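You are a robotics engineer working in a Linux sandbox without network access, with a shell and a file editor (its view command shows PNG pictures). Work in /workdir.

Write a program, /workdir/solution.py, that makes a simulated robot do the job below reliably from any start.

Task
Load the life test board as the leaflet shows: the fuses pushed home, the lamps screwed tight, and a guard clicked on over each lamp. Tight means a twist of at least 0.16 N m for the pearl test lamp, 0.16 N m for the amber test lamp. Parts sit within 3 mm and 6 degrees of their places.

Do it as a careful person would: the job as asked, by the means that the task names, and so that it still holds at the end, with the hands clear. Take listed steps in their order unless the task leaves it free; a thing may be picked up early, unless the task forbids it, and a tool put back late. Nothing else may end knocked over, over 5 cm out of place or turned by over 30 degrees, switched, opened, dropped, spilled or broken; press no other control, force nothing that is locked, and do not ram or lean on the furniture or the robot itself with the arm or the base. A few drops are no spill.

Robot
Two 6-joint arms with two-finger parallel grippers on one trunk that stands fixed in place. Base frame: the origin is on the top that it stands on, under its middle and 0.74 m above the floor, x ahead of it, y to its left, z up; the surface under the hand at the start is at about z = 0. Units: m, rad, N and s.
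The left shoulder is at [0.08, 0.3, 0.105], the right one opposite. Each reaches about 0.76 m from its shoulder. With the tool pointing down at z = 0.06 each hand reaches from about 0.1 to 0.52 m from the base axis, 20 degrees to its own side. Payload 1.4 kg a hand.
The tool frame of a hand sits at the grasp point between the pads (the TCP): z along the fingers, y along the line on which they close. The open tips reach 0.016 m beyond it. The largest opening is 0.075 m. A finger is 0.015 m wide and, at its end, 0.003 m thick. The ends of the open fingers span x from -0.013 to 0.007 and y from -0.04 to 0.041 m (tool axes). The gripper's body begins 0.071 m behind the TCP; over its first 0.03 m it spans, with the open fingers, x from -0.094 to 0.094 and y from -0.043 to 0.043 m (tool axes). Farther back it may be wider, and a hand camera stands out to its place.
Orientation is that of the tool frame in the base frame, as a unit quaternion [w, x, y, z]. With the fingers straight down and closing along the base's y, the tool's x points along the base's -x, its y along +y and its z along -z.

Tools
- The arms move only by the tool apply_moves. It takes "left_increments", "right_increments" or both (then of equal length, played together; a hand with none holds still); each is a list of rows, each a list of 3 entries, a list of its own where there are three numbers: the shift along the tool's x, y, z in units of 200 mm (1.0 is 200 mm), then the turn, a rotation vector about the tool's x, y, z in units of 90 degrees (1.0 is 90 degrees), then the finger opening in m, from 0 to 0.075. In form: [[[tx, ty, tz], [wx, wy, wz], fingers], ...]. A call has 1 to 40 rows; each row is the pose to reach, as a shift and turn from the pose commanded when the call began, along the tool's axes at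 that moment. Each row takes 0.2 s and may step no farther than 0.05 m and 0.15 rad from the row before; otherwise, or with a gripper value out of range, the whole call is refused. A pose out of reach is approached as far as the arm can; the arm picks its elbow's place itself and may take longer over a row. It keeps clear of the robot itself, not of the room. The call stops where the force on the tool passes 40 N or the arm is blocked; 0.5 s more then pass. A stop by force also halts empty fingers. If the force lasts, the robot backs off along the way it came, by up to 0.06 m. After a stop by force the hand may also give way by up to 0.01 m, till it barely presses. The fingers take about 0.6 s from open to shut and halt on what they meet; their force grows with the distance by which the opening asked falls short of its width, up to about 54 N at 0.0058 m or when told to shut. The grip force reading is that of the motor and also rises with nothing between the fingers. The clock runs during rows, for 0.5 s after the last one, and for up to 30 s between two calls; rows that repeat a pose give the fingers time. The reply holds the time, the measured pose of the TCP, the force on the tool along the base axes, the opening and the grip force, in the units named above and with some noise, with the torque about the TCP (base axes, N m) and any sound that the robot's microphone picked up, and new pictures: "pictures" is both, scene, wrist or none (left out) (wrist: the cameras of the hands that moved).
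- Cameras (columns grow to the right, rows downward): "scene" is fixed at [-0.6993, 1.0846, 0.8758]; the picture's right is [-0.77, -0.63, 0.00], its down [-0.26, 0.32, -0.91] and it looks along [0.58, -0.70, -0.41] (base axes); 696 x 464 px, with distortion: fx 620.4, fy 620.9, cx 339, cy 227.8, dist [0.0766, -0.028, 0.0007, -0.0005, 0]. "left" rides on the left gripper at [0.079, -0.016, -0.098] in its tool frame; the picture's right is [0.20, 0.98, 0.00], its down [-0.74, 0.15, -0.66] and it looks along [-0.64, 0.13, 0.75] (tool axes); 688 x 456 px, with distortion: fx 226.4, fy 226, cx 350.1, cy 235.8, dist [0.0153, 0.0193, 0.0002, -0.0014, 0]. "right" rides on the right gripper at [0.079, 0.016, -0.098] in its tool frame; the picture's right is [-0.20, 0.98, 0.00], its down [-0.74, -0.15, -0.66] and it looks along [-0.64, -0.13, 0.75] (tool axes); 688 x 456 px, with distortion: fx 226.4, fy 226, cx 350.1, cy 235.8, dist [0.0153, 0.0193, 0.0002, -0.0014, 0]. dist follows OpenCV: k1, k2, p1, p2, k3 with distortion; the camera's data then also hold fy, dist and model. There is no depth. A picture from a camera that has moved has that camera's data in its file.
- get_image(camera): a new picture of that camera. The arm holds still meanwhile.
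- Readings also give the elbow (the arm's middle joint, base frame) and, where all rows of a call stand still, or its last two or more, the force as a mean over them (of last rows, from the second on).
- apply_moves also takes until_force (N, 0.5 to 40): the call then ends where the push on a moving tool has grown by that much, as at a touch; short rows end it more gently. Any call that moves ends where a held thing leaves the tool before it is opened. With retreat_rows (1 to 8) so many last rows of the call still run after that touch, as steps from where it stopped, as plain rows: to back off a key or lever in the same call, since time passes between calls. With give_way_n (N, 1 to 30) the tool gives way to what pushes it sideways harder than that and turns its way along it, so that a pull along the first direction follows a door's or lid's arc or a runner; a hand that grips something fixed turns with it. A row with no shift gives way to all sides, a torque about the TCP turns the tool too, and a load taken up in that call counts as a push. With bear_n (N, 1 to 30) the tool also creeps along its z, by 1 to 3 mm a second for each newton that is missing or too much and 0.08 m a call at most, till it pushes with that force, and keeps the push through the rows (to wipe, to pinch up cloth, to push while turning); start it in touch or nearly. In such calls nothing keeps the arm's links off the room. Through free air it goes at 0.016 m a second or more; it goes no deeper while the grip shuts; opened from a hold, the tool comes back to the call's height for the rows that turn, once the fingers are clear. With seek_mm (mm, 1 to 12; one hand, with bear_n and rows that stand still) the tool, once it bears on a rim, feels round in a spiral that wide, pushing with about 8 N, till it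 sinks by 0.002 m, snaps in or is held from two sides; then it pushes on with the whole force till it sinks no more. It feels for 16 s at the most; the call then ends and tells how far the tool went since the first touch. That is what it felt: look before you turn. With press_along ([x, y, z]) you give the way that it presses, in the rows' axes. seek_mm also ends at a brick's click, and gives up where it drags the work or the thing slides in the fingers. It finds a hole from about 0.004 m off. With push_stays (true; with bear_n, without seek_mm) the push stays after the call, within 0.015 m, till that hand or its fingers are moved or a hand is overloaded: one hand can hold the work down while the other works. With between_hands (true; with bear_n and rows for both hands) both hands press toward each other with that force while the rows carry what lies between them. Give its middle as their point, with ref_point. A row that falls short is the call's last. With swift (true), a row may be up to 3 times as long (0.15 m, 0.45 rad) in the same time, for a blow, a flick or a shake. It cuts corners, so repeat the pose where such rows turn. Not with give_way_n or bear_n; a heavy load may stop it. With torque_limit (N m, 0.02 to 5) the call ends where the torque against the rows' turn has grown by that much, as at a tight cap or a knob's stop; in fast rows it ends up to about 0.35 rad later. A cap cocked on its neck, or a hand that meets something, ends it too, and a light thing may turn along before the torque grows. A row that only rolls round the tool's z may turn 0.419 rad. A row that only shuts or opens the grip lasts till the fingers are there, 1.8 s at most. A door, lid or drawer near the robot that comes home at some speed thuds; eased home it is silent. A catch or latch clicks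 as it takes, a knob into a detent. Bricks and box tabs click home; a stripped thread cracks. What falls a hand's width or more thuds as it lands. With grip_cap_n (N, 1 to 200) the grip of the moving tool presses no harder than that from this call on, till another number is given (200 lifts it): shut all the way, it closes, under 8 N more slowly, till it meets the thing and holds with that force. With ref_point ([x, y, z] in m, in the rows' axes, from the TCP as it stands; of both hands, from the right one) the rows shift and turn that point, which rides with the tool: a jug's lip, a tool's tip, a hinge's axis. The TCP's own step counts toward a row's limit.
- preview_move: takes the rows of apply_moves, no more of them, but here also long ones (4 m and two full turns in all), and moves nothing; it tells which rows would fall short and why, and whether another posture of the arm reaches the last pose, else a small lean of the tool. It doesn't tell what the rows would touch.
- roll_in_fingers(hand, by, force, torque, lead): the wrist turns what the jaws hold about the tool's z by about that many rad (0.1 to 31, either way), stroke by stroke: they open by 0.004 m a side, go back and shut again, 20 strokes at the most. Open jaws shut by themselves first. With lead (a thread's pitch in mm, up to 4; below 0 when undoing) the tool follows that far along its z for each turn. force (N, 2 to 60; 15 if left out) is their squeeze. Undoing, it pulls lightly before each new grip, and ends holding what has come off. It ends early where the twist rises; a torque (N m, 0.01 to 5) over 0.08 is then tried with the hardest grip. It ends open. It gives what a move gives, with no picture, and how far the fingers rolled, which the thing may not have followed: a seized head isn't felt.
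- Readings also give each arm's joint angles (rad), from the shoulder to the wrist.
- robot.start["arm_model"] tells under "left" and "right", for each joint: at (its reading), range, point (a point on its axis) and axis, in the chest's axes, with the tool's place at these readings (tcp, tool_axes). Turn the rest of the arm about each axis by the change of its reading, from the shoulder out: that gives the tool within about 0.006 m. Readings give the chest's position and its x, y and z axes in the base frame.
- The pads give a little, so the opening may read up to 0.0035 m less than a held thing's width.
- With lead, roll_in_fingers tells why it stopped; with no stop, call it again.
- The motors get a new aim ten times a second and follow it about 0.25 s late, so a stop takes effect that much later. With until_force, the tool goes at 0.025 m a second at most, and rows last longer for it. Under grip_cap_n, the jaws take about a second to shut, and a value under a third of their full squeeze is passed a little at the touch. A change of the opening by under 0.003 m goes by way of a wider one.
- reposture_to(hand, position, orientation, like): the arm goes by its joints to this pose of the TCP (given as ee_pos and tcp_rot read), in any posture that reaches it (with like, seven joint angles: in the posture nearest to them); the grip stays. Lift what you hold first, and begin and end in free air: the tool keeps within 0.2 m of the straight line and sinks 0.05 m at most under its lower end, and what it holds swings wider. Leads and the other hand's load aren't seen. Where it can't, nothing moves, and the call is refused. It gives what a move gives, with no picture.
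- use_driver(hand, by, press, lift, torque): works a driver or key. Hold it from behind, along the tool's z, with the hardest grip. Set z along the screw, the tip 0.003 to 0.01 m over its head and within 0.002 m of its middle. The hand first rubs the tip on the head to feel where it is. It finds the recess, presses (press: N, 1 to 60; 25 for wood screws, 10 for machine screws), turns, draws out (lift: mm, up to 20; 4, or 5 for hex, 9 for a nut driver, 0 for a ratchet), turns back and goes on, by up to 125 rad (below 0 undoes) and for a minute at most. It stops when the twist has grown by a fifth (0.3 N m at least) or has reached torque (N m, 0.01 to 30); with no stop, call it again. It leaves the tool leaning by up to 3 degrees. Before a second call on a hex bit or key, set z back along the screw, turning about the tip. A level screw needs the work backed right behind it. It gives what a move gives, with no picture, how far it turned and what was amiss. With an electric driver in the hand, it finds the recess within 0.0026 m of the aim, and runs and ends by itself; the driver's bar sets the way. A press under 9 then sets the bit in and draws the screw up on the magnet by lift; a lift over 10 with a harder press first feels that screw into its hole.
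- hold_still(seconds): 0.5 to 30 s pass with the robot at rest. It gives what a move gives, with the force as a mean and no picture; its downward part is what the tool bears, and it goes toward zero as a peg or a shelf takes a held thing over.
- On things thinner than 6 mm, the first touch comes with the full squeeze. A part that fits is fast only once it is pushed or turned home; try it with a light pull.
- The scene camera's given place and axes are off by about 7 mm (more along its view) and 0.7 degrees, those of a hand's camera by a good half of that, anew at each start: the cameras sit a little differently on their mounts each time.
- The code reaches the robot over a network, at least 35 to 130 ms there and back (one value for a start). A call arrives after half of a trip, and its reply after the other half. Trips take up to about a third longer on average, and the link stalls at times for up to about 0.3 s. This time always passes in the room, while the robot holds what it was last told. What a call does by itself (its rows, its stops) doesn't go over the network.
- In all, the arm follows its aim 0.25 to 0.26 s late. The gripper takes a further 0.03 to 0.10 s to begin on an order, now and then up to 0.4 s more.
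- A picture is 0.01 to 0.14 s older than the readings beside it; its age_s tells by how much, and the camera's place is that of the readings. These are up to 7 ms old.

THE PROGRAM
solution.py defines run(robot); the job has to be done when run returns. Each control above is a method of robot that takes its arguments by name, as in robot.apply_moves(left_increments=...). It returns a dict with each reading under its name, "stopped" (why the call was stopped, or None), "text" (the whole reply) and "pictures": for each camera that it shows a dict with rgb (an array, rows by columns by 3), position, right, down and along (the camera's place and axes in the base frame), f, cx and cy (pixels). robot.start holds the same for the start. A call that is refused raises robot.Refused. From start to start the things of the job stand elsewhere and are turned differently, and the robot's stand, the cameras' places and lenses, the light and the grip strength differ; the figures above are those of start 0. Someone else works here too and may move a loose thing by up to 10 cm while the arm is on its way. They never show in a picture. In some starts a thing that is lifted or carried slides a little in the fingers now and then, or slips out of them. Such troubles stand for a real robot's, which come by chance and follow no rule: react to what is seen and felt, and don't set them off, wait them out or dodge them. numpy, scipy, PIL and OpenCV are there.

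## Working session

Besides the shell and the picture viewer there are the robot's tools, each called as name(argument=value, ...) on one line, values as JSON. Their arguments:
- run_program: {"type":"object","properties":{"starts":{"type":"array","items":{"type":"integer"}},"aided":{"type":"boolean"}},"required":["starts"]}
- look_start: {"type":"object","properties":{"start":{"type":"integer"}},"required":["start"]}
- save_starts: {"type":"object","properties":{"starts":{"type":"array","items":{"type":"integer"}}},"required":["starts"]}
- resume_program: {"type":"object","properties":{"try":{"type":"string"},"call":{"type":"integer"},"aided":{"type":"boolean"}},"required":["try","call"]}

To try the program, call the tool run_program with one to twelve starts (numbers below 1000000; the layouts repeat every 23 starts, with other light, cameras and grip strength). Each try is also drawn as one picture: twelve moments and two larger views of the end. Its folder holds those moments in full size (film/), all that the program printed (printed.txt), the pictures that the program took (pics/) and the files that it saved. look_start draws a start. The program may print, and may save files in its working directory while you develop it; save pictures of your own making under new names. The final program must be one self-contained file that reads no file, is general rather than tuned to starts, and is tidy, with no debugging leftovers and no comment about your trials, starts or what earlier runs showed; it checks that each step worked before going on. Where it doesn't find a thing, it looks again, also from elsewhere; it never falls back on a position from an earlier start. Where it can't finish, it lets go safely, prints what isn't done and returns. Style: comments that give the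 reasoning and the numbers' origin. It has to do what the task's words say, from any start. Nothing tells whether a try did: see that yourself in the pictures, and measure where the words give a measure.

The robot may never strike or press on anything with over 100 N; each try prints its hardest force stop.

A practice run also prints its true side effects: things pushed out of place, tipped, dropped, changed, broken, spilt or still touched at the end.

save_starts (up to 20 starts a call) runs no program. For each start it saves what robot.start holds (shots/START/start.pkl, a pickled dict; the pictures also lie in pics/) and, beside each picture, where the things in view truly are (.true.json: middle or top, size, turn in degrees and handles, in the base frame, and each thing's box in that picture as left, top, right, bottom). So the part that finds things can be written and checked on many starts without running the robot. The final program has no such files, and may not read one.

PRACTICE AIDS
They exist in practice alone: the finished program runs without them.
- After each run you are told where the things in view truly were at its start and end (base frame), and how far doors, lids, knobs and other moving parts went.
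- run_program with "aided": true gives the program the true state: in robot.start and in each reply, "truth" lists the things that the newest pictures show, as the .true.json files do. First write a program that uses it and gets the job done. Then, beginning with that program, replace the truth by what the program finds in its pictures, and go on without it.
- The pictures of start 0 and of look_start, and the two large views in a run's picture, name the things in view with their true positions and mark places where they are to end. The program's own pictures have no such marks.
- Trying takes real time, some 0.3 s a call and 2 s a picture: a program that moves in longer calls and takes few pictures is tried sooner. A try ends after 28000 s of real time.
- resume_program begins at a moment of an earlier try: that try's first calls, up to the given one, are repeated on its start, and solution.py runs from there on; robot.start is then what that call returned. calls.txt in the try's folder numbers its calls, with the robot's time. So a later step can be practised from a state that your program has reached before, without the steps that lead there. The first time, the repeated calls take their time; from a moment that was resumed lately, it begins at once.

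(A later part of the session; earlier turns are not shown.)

```bash
cd /workdir && wc -l src/*.py dev/*.py && cat src/a_geom.py src/b_cam.py
```

```text
   111 src/a_geom.py
   219 src/b_cam.py
    85 src/c_board.py
   217 src/d_parts.py
   377 src/e_arm.py
   122 src/f_plan.py
   143 src/g_bench.py
    57 dev/ba_board.py
    79 dev/ba_fing.py
    72 dev/ba_parts.py
    33 dev/cam0.py
    33 dev/dbg.py
    13 dev/e1.py
    12 dev/e2.py
    17 dev/e3.py
    33 dev/fit0.py
    48 dev/kin0.py
    15 dev/layouts.py
    33 dev/lib0.py
    26 dev/rec.py
    17 dev/t1.py
    45 dev/t2.py
    10 dev/t3.py
    34 dev/t_survey.py
    37 dev/x1.py
    55 dev/x2.py
     6 dev/x3.py
    45 dev/x_common.py
  1994 total
import cv2
import numpy as np
from scipy.ndimage import gaussian_filter1d
from scipy.sparse.csgraph import dijkstra
from scipy.spatial.transform import Rotation

# ---------------------------------------------------------------- geometry
# A pose is a 4 x 4 matrix. Lengths are in m and angles in rad.

DEG = np.pi / 180
UP = np.array([0.0, 0.0, 1.0])
HANDS = ("left", "right")


def rot(vector):
    return cv2.Rodrigues(np.asarray(vector, float))[0]


def rotvec(matrix):
    return Rotation.from_matrix(matrix[:3, :3]).as_rotvec()


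def pose(rotation=None, position=None):
    T = np.eye(4)
    if rotation is not None:
        T[:3, :3] = rotation[:3, :3]
    if position is not None:
        T[:3, 3] = position
    return T


def shift(x, y, z):
    """A shift as a pose; arrays give a stack of poses."""
    position = np.stack(np.broadcast_arrays(x, y, z), -1)
    T = np.tile(np.eye(4), position.shape[:-1] + (1, 1))
    T[..., :3, 3] = position
    return T


def turn(axis, angle):
    """A turn about the axis "x", "y" or "z" as a pose; an array gives a stack of poses."""
    i, j = {"x": (1, 2), "y": (2, 0), "z": (0, 1)}[axis]
    T = np.tile(np.eye(4), np.shape(angle) + (1, 1))
    T[..., i, i] = T[..., j, j] = np.cos(angle)
    T[..., j, i] = np.sin(angle)
    T[..., i, j] = -T[..., j, i]
    return T


def about(point, T):
    """The motion T with its turn taken about a point."""
    return shift(*point) @ T @ shift(*-np.asarray(point))


def twist(x):
    """Pose from three shifts and a rotation vector."""
    return pose(rot(x[3:6]), x[:3])


def inv(T):
    return pose(T[:3, :3].T, -T[:3, :3].T @ T[:3, 3])


def apply(T, points):
    """Points moved by a pose, or by each of a stack of poses."""
    points = np.asarray(points, float)
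    position = T[..., None, :3, 3] if points.ndim > 1 else T[..., :3, 3]
    return points @ np.swapaxes(T[..., :3, :3], -1, -2) + position


def norm(v):
    return np.linalg.norm(v, axis=-1)


def unit(v):
    return v / (np.linalg.norm(v, axis=-1, keepdims=True) + 1e-12)


def wrap(angle):
    return (angle + np.pi) % (2 * np.pi) - np.pi


def yaw_of(T):
    """Turn about the vertical, read from the y axis: it is level in parts and tool alike."""
    return np.arctan2(-T[0, 1], T[1, 1])


def tilt_of(T):
    return np.arccos(np.clip(T[2, 2], -1, 1))


def nearest_rotation(matrix):
    u, _, vt = np.linalg.svd(matrix)
    return u @ vt


def difference(A, B):
    """Shift and rotation vector that lead from pose B to pose A, in their common frame."""
    return np.r_[A[:3, 3] - B[:3, 3], rotvec(A[:3, :3] @ B[:3, :3].T)]


def moved(T, d):
    """The inverse of difference."""
    return pose(rot(d[3:]) @ T[:3, :3], T[:3, 3] + d[:3])


def jacobian(function, x, step=1e-6):
    y = function(x)
    return y, np.stack([(function(x + step * e) - y) / step for e in np.eye(len(x))], -1)


# ---------------------------------------------------------------- pictures
# Things are measured by laying the edges of a model over a picture. An edge point is a row of
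# twelve numbers: its place, its tangent, the direction that leads out across it, and the mix of
# R, G and B that falls in that direction.

BRIGHT = np.array([0.33, 0.34, 0.33])
DARK = -BRIGHT
REDDISH = np.array([1.0, -1.0, 0.0])
BLUISH = np.array([0.0, -1.0, 1.0])
ANY_STEP = np.zeros(3)     # for shiny metal, which may be lighter or darker than its background


class Picture:
    def __init__(self, data):
        self.rgb = np.asarray(data["rgb"], np.float32)
        self.height, self.width = self.rgb.shape[:2]
        self.focal = np.array([data["f"], data.get("fy", data["f"])], float)
        self.centre = np.array([data["cx"], data["cy"]], float)
        self.dist = np.array(data.get("dist", np.zeros(5)), float)
        axes = np.c_[data["right"], data["down"], data["along"]]
        self.read = pose(nearest_rotation(axes), data["position"])   # by the motors
        self.pose = self.read                                        # best estimate
        self.hidden = np.zeros((self.height, self.width), np.uint8)  # covered by the gripper

    def pixels(self, points):
        """Pixels of points given in the camera's frame."""
        z = np.maximum(points[..., 2], 1e-3)
        x, y = points[..., 0] / z, points[..., 1] / z
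        x, y = np.clip(x, -9, 9), np.clip(y, -9, 9)
        r2 = np.minimum(x * x + y * y, 6)    # the lens formula holds only near the picture
        k1, k2, p1, p2, k3 = self.dist
        gain = 1 + r2 * (k1 + r2 * (k2 + r2 * k3))
        u = x * gain + 2 * p1 * x * y + p2 * (r2 + 2 * x * x)
        v = y * gain + p1 * (r2 + 2 * y * y) + 2 * p2 * x * y
        return np.stack([u, v], -1) * self.focal + self.centre

    def project(self, points):
        return self.pixels(apply(inv(self.pose), points))

    def on_level(self, pixels, z):
        """Where the rays through these pixels meet the level z."""
        K = np.array([[self.focal[0], 0, self.centre[0]], [0, self.focal[1], self.centre[1]], [0, 0, 1]])
        pixels = np.asarray(pixels, float).reshape(-1, 1, 2)
        flat = cv2.undistortPointsIter(pixels, K, self.dist, None, None, (3, 30, 1e-6))[:, 0]
        rays = np.c_[flat, np.ones(len(flat))] @ self.pose[:3, :3].T
        return self.pose[:3, 3] + rays * ((z - self.pose[2, 3]) / np.minimum(rays[:, 2], -1e-3))[:, None]

    def free(self, pixels, hidden=None):
        """Which pixels are in the picture and not covered."""
        hidden = self.hidden if hidden is None else hidden
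        u, v = pixels[..., 0], pixels[..., 1]
        inside = (u > 3) & (u < self.width - 4) & (v > 3) & (v < self.height - 4)
        rows = np.clip(v + 0.5, 0, self.height - 1).astype(int)
        columns = np.clip(u + 0.5, 0, self.width - 1).astype(int)
        return inside & (hidden[rows, columns] == 0)

    def sample(self, pixels, image=None):
        image = self.rgb if image is None else image
        grid = np.asarray(pixels, np.float32)
        if grid.ndim == 2:
            return self.sample(grid[None], image)[0]
        return cv2.remap(image, grid[..., 0], grid[..., 1], cv2.INTER_LINEAR,
                         borderMode=cv2.BORDER_REPLICATE)

    def cover(self, mask, points, margin=3):
        """Mark the outline of a convex body (points in the camera's frame) in a mask."""
        points = points[points[:, 2] > 0.01]
        if len(points) > 2:
            hull = cv2.convexHull(np.round(self.pixels(points)).astype(np.int32))
            cv2.fillConvexPoly(mask, hull, 1)
            if margin:
                cv2.polylines(mask, [hull], True, 1, 2 * margin)


def is_colour(rgb, name):
    """Colour classes by ratios, wide enough for shade and for the cameras' colour casts."""
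    red, green, blue = np.moveaxis(rgb, -1, 0)
    if name == "red":
        return (red > 1.8 * green + 10) & (blue > 0.6 * green)
    if name == "blue":
        return (blue > 1.2 * green + 8) & (blue > 1.4 * red + 8)
    if name == "amber":
        return (red > 1.12 * green + 5) & (green > 1.45 * blue + 5)
    if name == "pearl":
        return (rgb.min(-1) > 0.68 * rgb.max(-1)) & (green > 125)
    if name == "green":
        return (green > 1.3 * red + 15) & (green > blue)
    return (rgb.max(-1) < 110) & (np.abs(green - red) < 30)     # black


def top_view(picture, z, cell):
    """The picture laid on the level z of the bench within reach: places, colours, which are seen."""
    x, y = np.meshgrid(np.arange(0.0, 0.62, cell), np.arange(-0.8, 0.85, cell), indexing="ij")
    places = np.stack([x, y, np.full_like(x, z)], -1)
    local = apply(inv(picture.pose), places)
    pixels = picture.pixels(local)
    return places, picture.sample(pixels), picture.free(pixels) & (local[..., 2] > 0.02)


def peaks(score, count, radius, least):
    """The highest cells of a map that reach a least value, at least radius cells apart."""
    score, found = score.copy(), []
    for _ in range(count):
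        i, j = np.unravel_index(score.argmax(), score.shape)
        if score[i, j] < least:
            break
        found.append((float(score[i, j]), i, j))
        cv2.circle(score, (int(j), int(i)), radius, -1e9, -1)
    return found


def line_edge(a, b, outward, colour, count, trim=0.12):
    a, b = np.asarray(a, float), np.asarray(b, float)
    t = np.linspace(trim, 1 - trim, count)[:, None]
    return np.c_[a + t * (b - a), np.tile(np.r_[unit(b - a), outward, colour], (count, 1))]


def arc_edge(centre, radius, colour, count, middle=0.0, half=np.pi):
    """Points of a level circle within half of the bearing middle."""
    a = middle + half * (2 * (np.arange(count) + 0.5) / count - 1)
    out = np.c_[np.cos(a), np.sin(a), 0 * a]
    return np.c_[np.asarray(centre) + radius * out, np.cross(UP, out), out, np.tile(colour, (count, 1))]


def crease_edge(eye, points, tangent, a, b, colour):
    """A crease between faces with the normals a and b is an outline where just one faces the eye."""
    edges = np.hstack(np.broadcast_arrays(points, tangent, a + b, colour))
    return edges[(((eye - points) * a).sum(1) > 0) != (((eye - points) * b).sum(1) > 0)]


def rim_edge(eye, radius, z, up, out, colour, count):
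    """Outline at the upper or lower (up: 1, -1), outer or inner (out: 1, -1) rim of a tube."""
    arc = arc_edge(z * UP, radius, colour, count)
    return crease_edge(eye, arc[:, :3], arc[:, 3:6], up * UP, out * arc[:, 6:9], colour)


def cone_edge(eye, low, high, colour, count):
    """Outline on both flanks of a cone about the z axis between two (radius, z)."""
    radius, z = np.tile(np.linspace(low, high, 2 * count + 1)[1::2].T, 2)
    slope = (high[0] - low[0]) / (high[1] - low[1])
    cosine = (radius - slope * (z - eye[2])) / (norm(eye[:2]) + 1e-9)
    a = np.arctan2(eye[1], eye[0]) + np.repeat([1, -1], count) * np.arccos(np.clip(cosine, -1, 1))
    out = np.c_[np.cos(a), np.sin(a), 0 * a]
    points, normal = radius[:, None] * out + z[:, None] * UP, unit(out - slope * UP)
    edges = np.hstack(np.broadcast_arrays(points, unit(np.cross(normal, points - eye)), normal, colour))
    return edges[np.abs(cosine) < 0.95]


def ball_edge(eye, centre, radius, colour, count):
    towards, sine = unit(eye - centre), min(radius / norm(eye - centre), 0.99)
    u, a = unit(np.cross(towards, [0.01, 0.02, 1])), np.arange(count)[:, None] * 2 * np.pi / count
    normal = sine * towards + np.sqrt(1 - sine ** 2) * (u * np.cos(a) + np.cross(towards, u) * np.sin(a))
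    return np.hstack(np.broadcast_arrays(centre + radius * normal, unit(np.cross(normal, towards)), normal, colour))


def find_edges(picture, edges, T, reach, hidden):
    """Search across each model edge (T: model to camera) for the step in colour that it makes.

    Gives which points are in view, which of them were found, where, and the edges' normals.
    """
    points = apply(T, edges[:, :3])
    at = picture.pixels(points)
    along = unit(picture.pixels(points + 1e-4 * edges[:, 3:6] @ T[:3, :3].T) - at)
    out = picture.pixels(points + 1e-4 * edges[:, 6:9] @ T[:3, :3].T) - at
    normal = np.c_[along[:, 1], -along[:, 0]]
    normal *= np.sign((normal * out).sum(1))[:, None]
    steps = np.arange(-reach - 2, reach + 2.01, 0.5)
    line = at[:, None] + steps[None, :, None] * normal[:, None]
    profile = sum(picture.sample(line + k * along[:, None]) for k in (-0.8, 0, 0.8)) / 3
    slope, colour = -2 * gaussian_filter1d(profile, 1.4, axis=1, order=1), edges[:, None, 9:12]
    fall = np.where(colour.any(2), (slope * colour).sum(2), np.abs(slope).mean(2))
    inner = fall[:, 1:-1]
    peak = (inner >= fall[:, :-2]) & (inner > fall[:, 2:]) & (np.abs(steps[1:-1]) <= reach)
    # Steps under 3 grey levels a pixel are grain; of the others, near and strong ones win.
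    score = np.sqrt(np.where(peak & (inner > 3), inner, 0)) * np.exp(-0.5 * (steps[1:-1] / reach) ** 2)
    i, j = np.arange(len(edges)), score.argmax(1) + 1
    a, b, c = fall[i, j - 1], fall[i, j], fall[i, j + 1]
    offset = steps[j] + np.clip(0.25 * (a - c) / np.minimum(a - 2 * b + c, -1e-6), -0.5, 0.5)
    visible = (points[:, 2] > 0.02) & picture.free(at, hidden)
    return visible, visible & (score.max(1) > 0), at + offset[:, None] * normal, normal


class Fit:
    """Fits the parameters x of a model's pose, place(x) in the camera's frame, to a picture.

    edges_of(eye) gives the model's edges as seen from that point of its own frame. spread is
    how far x is expected to lie from zero: standard deviations or a covariance matrix.
    """

    def __init__(self, picture, edges_of, place, spread, reaches=(8, 5, 3, 2), start=None, hidden=None):
        spread = np.asarray(spread, float)
        prior = np.diag(spread ** -2.0) if spread.ndim == 1 else np.linalg.inv(spread)
        x = np.zeros(len(spread)) if start is None else np.array(start, float)
        information = prior
        for reach in reaches:
            edges = edges_of(inv(place(x))[:3, 3])
            _, found, at, normal = find_edges(picture, edges, place(x), reach, hidden)
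            points, at, normal = edges[found, :3], at[found], normal[found]
            if len(points) < 4:
                break
            miss, J = jacobian(lambda v: ((picture.pixels(apply(place(v), points)) - at) * normal).sum(1), x)
            step = np.zeros(len(x))
            for width in np.array([1.0, 0.6, 0.4, 0.3, 0.25]) * reach:
                # Blur and glare move an edge by some 0.7 px; strays count less and less.
                weight = 1 / (1 + ((miss + J @ step) / width) ** 2) ** 2 / 0.7 ** 2
                information = J.T @ (J * weight[:, None]) + prior
                step = -np.linalg.solve(information, J.T @ (weight * miss) + prior @ x)
            x = x + step
        self.x, self.pose, self.covariance = x, place(x), np.linalg.inv(information)
        self.information = information - prior
        self.edges = edges_of(inv(self.pose)[:3, 3])
        self.visible, found, at, normal = find_edges(picture, self.edges, self.pose, 2, hidden)
        miss = ((picture.pixels(apply(self.pose, self.edges[:, :3])) - at) * normal).sum(1)
        self.matched = found & (np.abs(miss) < 0.9)
        self.count = int(self.matched.sum())
        self.share = self.count / max(int(self.visible.sum()), 1)
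        self.score = self.count * self.share - 0.5 * x @ prior @ x
```

```bash
cd /workdir && cat src/c_board.py src/d_parts.py
```

```text
# ---------------------------------------------------------------- the board
# Its frame lies on the bench under its middle, x from the fuse bases to the lamp holders and
# y towards station 1. The sizes are measured in hand camera pictures taken from many sides.

BOARD_HALF = (0.065, 0.210)
BOARD_TOP = 0.022
STATION_Y = (0.16, 0.08, 0.0, -0.08, -0.16)
BASE_X, BASE_HALF, BASE_TOP = -0.036, 0.018, BOARD_TOP + 0.014     # fuse bases
PIN_Y, HOLE_RADIUS = 0.0095, 0.0026
HOLDER_X, HOLDER_RADIUS, HOLDER_TOP = 0.024, 0.0192, BOARD_TOP + 0.0273   # lamp holders
BORE_RADIUS, BORE_TOP = 0.0142, BOARD_TOP + 0.024
FLANGE_RADIUS, FLANGE_TOP = 0.0257, BOARD_TOP + 0.005


def board_edges(eye, fused=(), lamped=(), guarded=()):
    """The board's edges, without those that the parts at the named stations cover."""
    edges = []
    w, l = BOARD_HALF
    for s in (1, -1):
        for a, b, out, count in (([s * w, -l], [s * w, l], [s, 0, 0], 40),
                                 ([-w, s * l], [w, s * l], [0, s, 0], 14)):
            # The brown top meets either the green mat or the board's own shaded side.
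            facing = np.dot(eye[:2] - a, out[:2])
            if facing < 0 or facing > 0.04:
                colour = REDDISH if facing < 0 else np.array([0.9, -0.3, 0.0])
                edges.append(line_edge(a + [BOARD_TOP], b + [BOARD_TOP], out, colour, count, 0.03))
    for station, y in enumerate(STATION_Y):
        top = np.array([BASE_X, y, BASE_TOP])
        for out in np.array([[1, 0, 0], [-1, 0, 0], [0, 1, 0], [0, -1, 0]]):
            middle, side = top + BASE_HALF * out, BASE_HALF * np.array([-out[1], out[0], 0])
            edges.append(line_edge(middle - side, middle + side, out, BRIGHT, 6))
        if station not in fused:
            edges += [arc_edge(top + [0, s * PIN_Y, 0], HOLE_RADIUS, DARK, 8) for s in (1, -1)]
        away = np.arctan2(y - eye[1], HOLDER_X - eye[0])
        if station not in guarded:
            edges.append(arc_edge([HOLDER_X, y, HOLDER_TOP], HOLDER_RADIUS, BRIGHT, 24))
            edges.append(arc_edge([HOLDER_X, y, FLANGE_TOP], FLANGE_RADIUS, BRIGHT, 12, away + np.pi, 1.7))
        if station not in lamped:
            edges.append(arc_edge([HOLDER_X, y, BORE_TOP], BORE_RADIUS, [0, 0, -1], 12, away, 1.5))
    return np.vstack(edges)


def board_guesses(picture, cell=0.004):
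    """Likely board poses: a brown slab on green with two rows of pale spots."""
    places, rgb, seen = top_view(picture, BOARD_TOP + 0.006, cell)
    red, green, blue = np.moveaxis(rgb, -1, 0)
    mat = seen & is_colour(rgb, "green")
    brown = seen & (red > 1.10 * green + 3) & (red < 2.1 * green) & (blue > 0.55 * green)
    pale = seen & ~mat & ~brown & (green > 120)
    u, v = np.meshgrid(*[np.arange(-n, n + 1) * cell for n in (40, 64)], indexing="ij")
    guesses = []
    for yaw in np.arange(-24, 25, 4) * DEG:
        x, y = u * np.cos(yaw) + v * np.sin(yaw), v * np.cos(yaw) - u * np.sin(yaw)
        beyond = np.maximum(np.abs(x) - BOARD_HALF[0], np.abs(y) - BOARD_HALF[1])
        aside = np.abs(y[..., None] - STATION_Y).min(-1)
        base = (aside < BASE_HALF) & (np.abs(x - BASE_X) < BASE_HALF)
        holder = np.hypot(aside, x - HOLDER_X) < FLANGE_RADIUS
        slab, border = (beyond < 0) * 1.0, ((beyond > 0) & (beyond < 0.02)) * 1.0
        bare = slab * ~(base | holder)
        kernels = ((brown, bare - 1.5 * base - holder - border), (mat, 0.5 * border - slab),
                   (pale, base + 0.5 * holder - 0.5 * bare))
        score = sum(cv2.filter2D(kind.astype(np.float32), -1, kernel, borderType=cv2.BORDER_CONSTANT)
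                    for kind, kernel in kernels)
        guesses += [(value, places[i, j], yaw) for value, i, j in peaks(score, 3, 10, 250)]
    kept = []
    for _, place, yaw in sorted(guesses, key=lambda g: -g[0]):
        if all(norm(place[:2] - T[:2, 3]) > 0.04 for T in kept):
            kept.append(shift(place[0], place[1], 0) @ turn("z", yaw))
    return kept[:3]


def find_board(picture):
    """Best fit of the board in a picture whose pose is known only roughly, or None."""
    fits = []
    for guess in board_guesses(picture):
        centre = inv(picture.pose) @ guess
        # The hand may lean by some degrees from its reading, so several leans are tried.
        for lean in ((0, 0), (4, 0), (-4, 0), (0, 4), (0, -4)):
            fits.append(Fit(picture, board_edges, lambda x: centre @ twist(x), [0.02] * 3 + [0.1] * 3,
                            (12, 10, 8, 6, 4, 3, 2), start=np.r_[0, 0, 0, np.array(lean) * DEG, 0]))
            if fits[-1].share > 0.85:
                break
    return max(fits, key=lambda f: f.score, default=None)


# ---------------------------------------------------------------- the parts
# A part's frame lies at its foot, with z up its axis. Sizes are fitted to close-up pictures.
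# For keeping clear, a body is a few solids: boxes (pose, half sizes) rounded off by a radius.

DOWN = turn("y", np.pi)    # fingers straight down, closing along y, the camera on the robot's side


def solid(T, z_low, z_high, half_x=0.0, half_y=0.0, radius=0.0):
    return T @ shift(0, 0, (z_low + z_high) / 2), np.array([half_x, half_y, (z_high - z_low) / 2]), radius


class Part:
    """Each kind of part states:

    name, and COLOURS at stations 1 to 5 as the leaflet shows them;
    REST_Z, the height of its foot where it is laid out, and FREE_RISE, the lift that frees it there;
    SEAT, its foot's x and z on the board, and SEAT_RISE, the lift that frees it there;
    GRIP_Z, the height at which it is held, and GRIP_AHEAD, how far that lies beyond the TCP;
    YAWS and TILTS of the tool about that point, and BALLS (z, radius) that enclose it in the hand.
    """

    YAWS = np.arange(-180, 180, 15) * DEG

    def __init__(self, colour, T):
        self.colour, self.pose = colour, T
        self.rise = self.FREE_RISE
        self.station = None      # the station that it stands on
        self.done = False
        self.quality = 0.0       # of the sighting that gave its pose
        self.evidence = 0.0      # of all sightings

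    def __str__(self):
        return f"{self.colour} {self.name}"

    @property
    def grip_point(self):
        return apply(self.pose, self.GRIP_Z * UP)

    def grasp(self, yaw, tilt):
        """The tool's pose in the part's frame; the pads' middle lies 2 mm off the TCP."""
        return shift(0, 0, self.GRIP_Z) @ turn("z", yaw) @ turn("y", -tilt) @ DOWN @ shift(0.002, 0, -self.GRIP_AHEAD)

    def fit(self, picture, T, spread, reaches=(8, 5, 3, 2), start=None, bare=False):
        """Fit near the pose T. bare: out of its rack or holder, so that its foot shows too."""
        local = inv(picture.pose) @ T
        return Fit(picture, lambda eye: self.edges(eye, bare), lambda x: local @ about(self.GRIP_Z * UP, twist(x)),
                   spread, reaches, start)

    def cover(self, picture, mask, T):
        """Mark in a mask what the part hides at the pose T."""
        local = inv(picture.pose) @ T
        picture.cover(mask, apply(local, self.edges(inv(local)[:3, 3], True)[:, :3]), 2)

    def is_shown(self, picture, fit):
        """Whether a fit is this part: most of its outline is there, and its colour within."""
        edges = fit.edges[fit.visible]
        if fit.count < self.FEWEST_POINTS or fit.share < 0.55:
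            return False
        within = picture.pixels(apply(fit.pose, self.within(edges)))
        return is_colour(picture.sample(within), self.colour).mean() > 0.5

    def within(self, edges):
        return (edges[:, :3] + self.GRIP_Z * UP) / 2


class Fuse(Part):
    name, COLOURS = "fuse", ("red", "blue", "red", "red", "blue")
    REST_Z, FREE_RISE = 0.005, 0.016
    SEAT, SEAT_RISE = (BASE_X, BASE_TOP - 0.012), 0.015      # its pins are 12 mm long
    GRIP_Z, GRIP_AHEAD = 0.027, 0.007
    YAWS, TILTS = np.array([0, 90, -90, 180]) * DEG, np.array([0, 10, 20]) * DEG
    BALLS = ((0.009, 0.011), (0.024, 0.017))
    FEWEST_POINTS = 16

    def width(self, grasp):
        return 0.030 if abs(grasp[1, 1]) > 0.7 else 0.014

    def opening(self, grasp):
        """Lengthwise, the fingers have to go down the 18 mm gaps between the fuses."""
        return 0.041 if abs(grasp[1, 1]) > 0.7 else 0.032

    def solids(self):
        return [solid(self.pose, 0, 0.036, 0.007, 0.015)]

    def edges(self, eye, bare):
        colour = REDDISH if self.colour == "red" else BLUISH
        centre, half, axes = 0.0248 * UP, np.array([0.0065, 0.0144, 0.0117]), np.eye(3)
        edges = []
        for i, count in enumerate((4, 7, 6)):
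            for s, t in ((1, 1), (1, -1), (-1, 1), (-1, -1)):
                a, b = s * axes[i - 1], t * axes[i - 2]
                points = centre + (a + b + np.linspace(-0.7, 0.7, count)[:, None] * axes[i]) * half
                edges.append(crease_edge(eye, points, axes[i], a, b, colour))
        return np.vstack(edges)

    @classmethod
    def guesses(cls, picture, cell=0.003):
        places, rgb, seen = top_view(picture, cls.REST_Z + 0.025, cell)
        for colour in ("red", "blue"):
            score = cv2.GaussianBlur((seen & is_colour(rgb, colour)).astype(np.float32), None, 0.009 / cell)
            for _, i, j in peaks(score, 7, 9, 0.3):
                at = shift(*places[i, j, :2], cls.REST_Z)
                yield colour, [at @ turn("z", yaw * DEG) for yaw in (0, 25, -25, 55, -55, 90)]


class Lamp(Part):
    name, COLOURS = "lamp", ("pearl", "amber", "pearl", "pearl", "amber")
    REST_Z, FREE_RISE = 0.005, 0.024
    SEAT, SEAT_RISE = (HOLDER_X, HOLDER_TOP - 0.0173), 0.021    # where it meets the thread
    GRIP_Z, GRIP_AHEAD = 0.064, 0.002                           # the bulb's middle
    TILTS = np.arange(0, 41, 8) * DEG
    BALLS = ((0.011, 0.014), (0.035, 0.016), (0.064, 0.0245))
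    FEWEST_POINTS = 18

    def width(self, grasp):
        return 0.049

    def opening(self, grasp):
        return 0.068

    def solids(self):
        return [solid(self.pose, 0.012, 0.05, radius=0.015), solid(self.pose, 0.06, 0.064, radius=0.0245)]

    def edges(self, eye, bare):
        # Amber glass mirrors its surroundings at the very rim, so its colour ends a little early.
        colour, radius = ([1, 0, -1], 0.0237) if self.colour == "amber" else ([0.6, 0, 0.4], 0.0242)
        centre = self.GRIP_Z * UP
        neck = ((0.0125, 0.026), (0.014, 0.035), (0.017, 0.044), (0.021, 0.053))[0 if bare else 2:]
        edges = [cone_edge(eye, low, high, colour, 3) for low, high in zip(neck, neck[1:])]
        if bare:
            edges.append(cone_edge(eye, (0.0126, 0.006), (0.0126, 0.022), ANY_STEP, 5))
            edges.append(rim_edge(eye, 0.0114, 0.005, -1, 1, ANY_STEP, 24))
        edges = np.vstack(edges)
        behind_bulb = norm(np.cross(unit(edges[:, :3] - eye), centre - eye)) < radius
        bulb = ball_edge(eye, centre, radius, colour, 40)
        return np.vstack([edges[~behind_bulb], bulb[bulb[:, 8] > -0.35]])

    @classmethod
    def guesses(cls, picture, cell=0.004):
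        places, rgb, seen = top_view(picture, cls.REST_Z + cls.GRIP_Z, cell)
        for colour in ("pearl", "amber"):
            mask = (seen & is_colour(rgb, colour)).astype(np.float32)
            score = cv2.GaussianBlur(mask, None, 0.012 / cell) - 0.7 * cv2.GaussianBlur(mask, None, 0.035 / cell)
            for _, i, j in peaks(score, 14, 10, 0.33):
                at = shift(*places[i, j, :2], cls.REST_Z)
                away = unit(places[i, j] - picture.pose[:3, 3]) * [1, 1, 0]
                yield colour, [shift(*s * away) @ at for s in (0, 0.02, -0.02)]


class Guard(Part):
    name, COLOURS = "guard", ("black",) * 5
    REST_Z, FREE_RISE = 0.0, 0.010
    SEAT, SEAT_RISE = (HOLDER_X, BOARD_TOP), 0.093      # its ring has to pass the bulb's top
    GRIP_Z, GRIP_AHEAD = 0.1085, 0.008                  # the fingertips hold the knob, clear of its flange
    TILTS = np.array([0, 10, 18, 24, 30, 36, 42]) * DEG
    BALLS = ((0.016, 0.033), (0.045, 0.031), (0.072, 0.030))
    FEWEST_POINTS = 30

    def __str__(self):
        return self.name

    def width(self, grasp):
        return 0.018

    def opening(self, grasp):
        return 0.044

    def solids(self):
        return [solid(self.pose, 0.01, 0.07, radius=0.030), solid(self.pose, 0.09, 0.105, radius=0.012)]

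    def edges(self, eye, bare):
        """Only the black ring and knob count; the wires mirror the mat."""
        return np.vstack([rim_edge(eye, 0.0291, 0, -1, 1, DARK, 32), rim_edge(eye, 0.0291, 0.0112, 1, 1, DARK, 32),
                          rim_edge(eye, 0.0261, 0, -1, -1, DARK, 24), rim_edge(eye, 0.0261, 0.0112, 1, -1, DARK, 24),
                          rim_edge(eye, 0.0118, 0.0942, -1, 1, DARK, 20), rim_edge(eye, 0.0088, 0.1136, 1, 1, DARK, 20),
                          cone_edge(eye, (0.0291, 0), (0.0291, 0.0112), DARK, 2),
                          cone_edge(eye, (0.0088, 0.105), (0.0088, 0.1136), DARK, 3)])

    def cover(self, picture, mask, T):
        """A cage hides next to nothing."""

    def within(self, edges):
        on_ring = edges[:, 2:3] < 0.05
        return np.where(on_ring, unit(edges[:, :3] * [1, 1, 0]) * 0.0276 + 0.0056 * UP, 0.103 * UP)

    @classmethod
    def guesses(cls, picture, cell=0.003):
        places, rgb, seen = top_view(picture, 0.006, cell)
        radius = norm(np.moveaxis(np.mgrid[-16:17, -16:17], 0, -1)) * cell
        ring, around = np.abs(radius - 0.028) < 0.004, (radius < 0.018) | (np.abs(radius - 0.043) < 0.005)
        black = (seen & is_colour(rgb, "black")).astype(np.float32)
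        score = cv2.filter2D(black, -1, ring / ring.sum() - around / around.sum())
        for _, i, j in peaks(score, 10, 12, 0.2):
            yield "black", [shift(*places[i, j, :2], cls.REST_Z)]


KINDS = (Fuse, Lamp, Guard)    # in the leaflet's order


def find_parts(picture, kind):
    """The parts of a kind that a picture shows standing as they were laid out."""
    found = []
    for colour, guesses in kind.guesses(picture):
        part, fits = kind(colour, None), []
        for guess in guesses:
            fits.append(part.fit(picture, guess, [0.015, 0.015, 0.0015, 0.01, 0.01, 0.4], (9, 6, 4, 3, 2)))
            if fits[-1].share > 0.85:
                break
        fit = max(fits, key=lambda f: f.score)
        if part.is_shown(picture, fit):
            part.pose = picture.pose @ fit.pose
            part.evidence = fit.share ** 2 * fit.count / len(fit.edges)
            part.quality = part.evidence / norm(fit.pose[:3, 3]) ** 2
            found.append(part)
    return found
```

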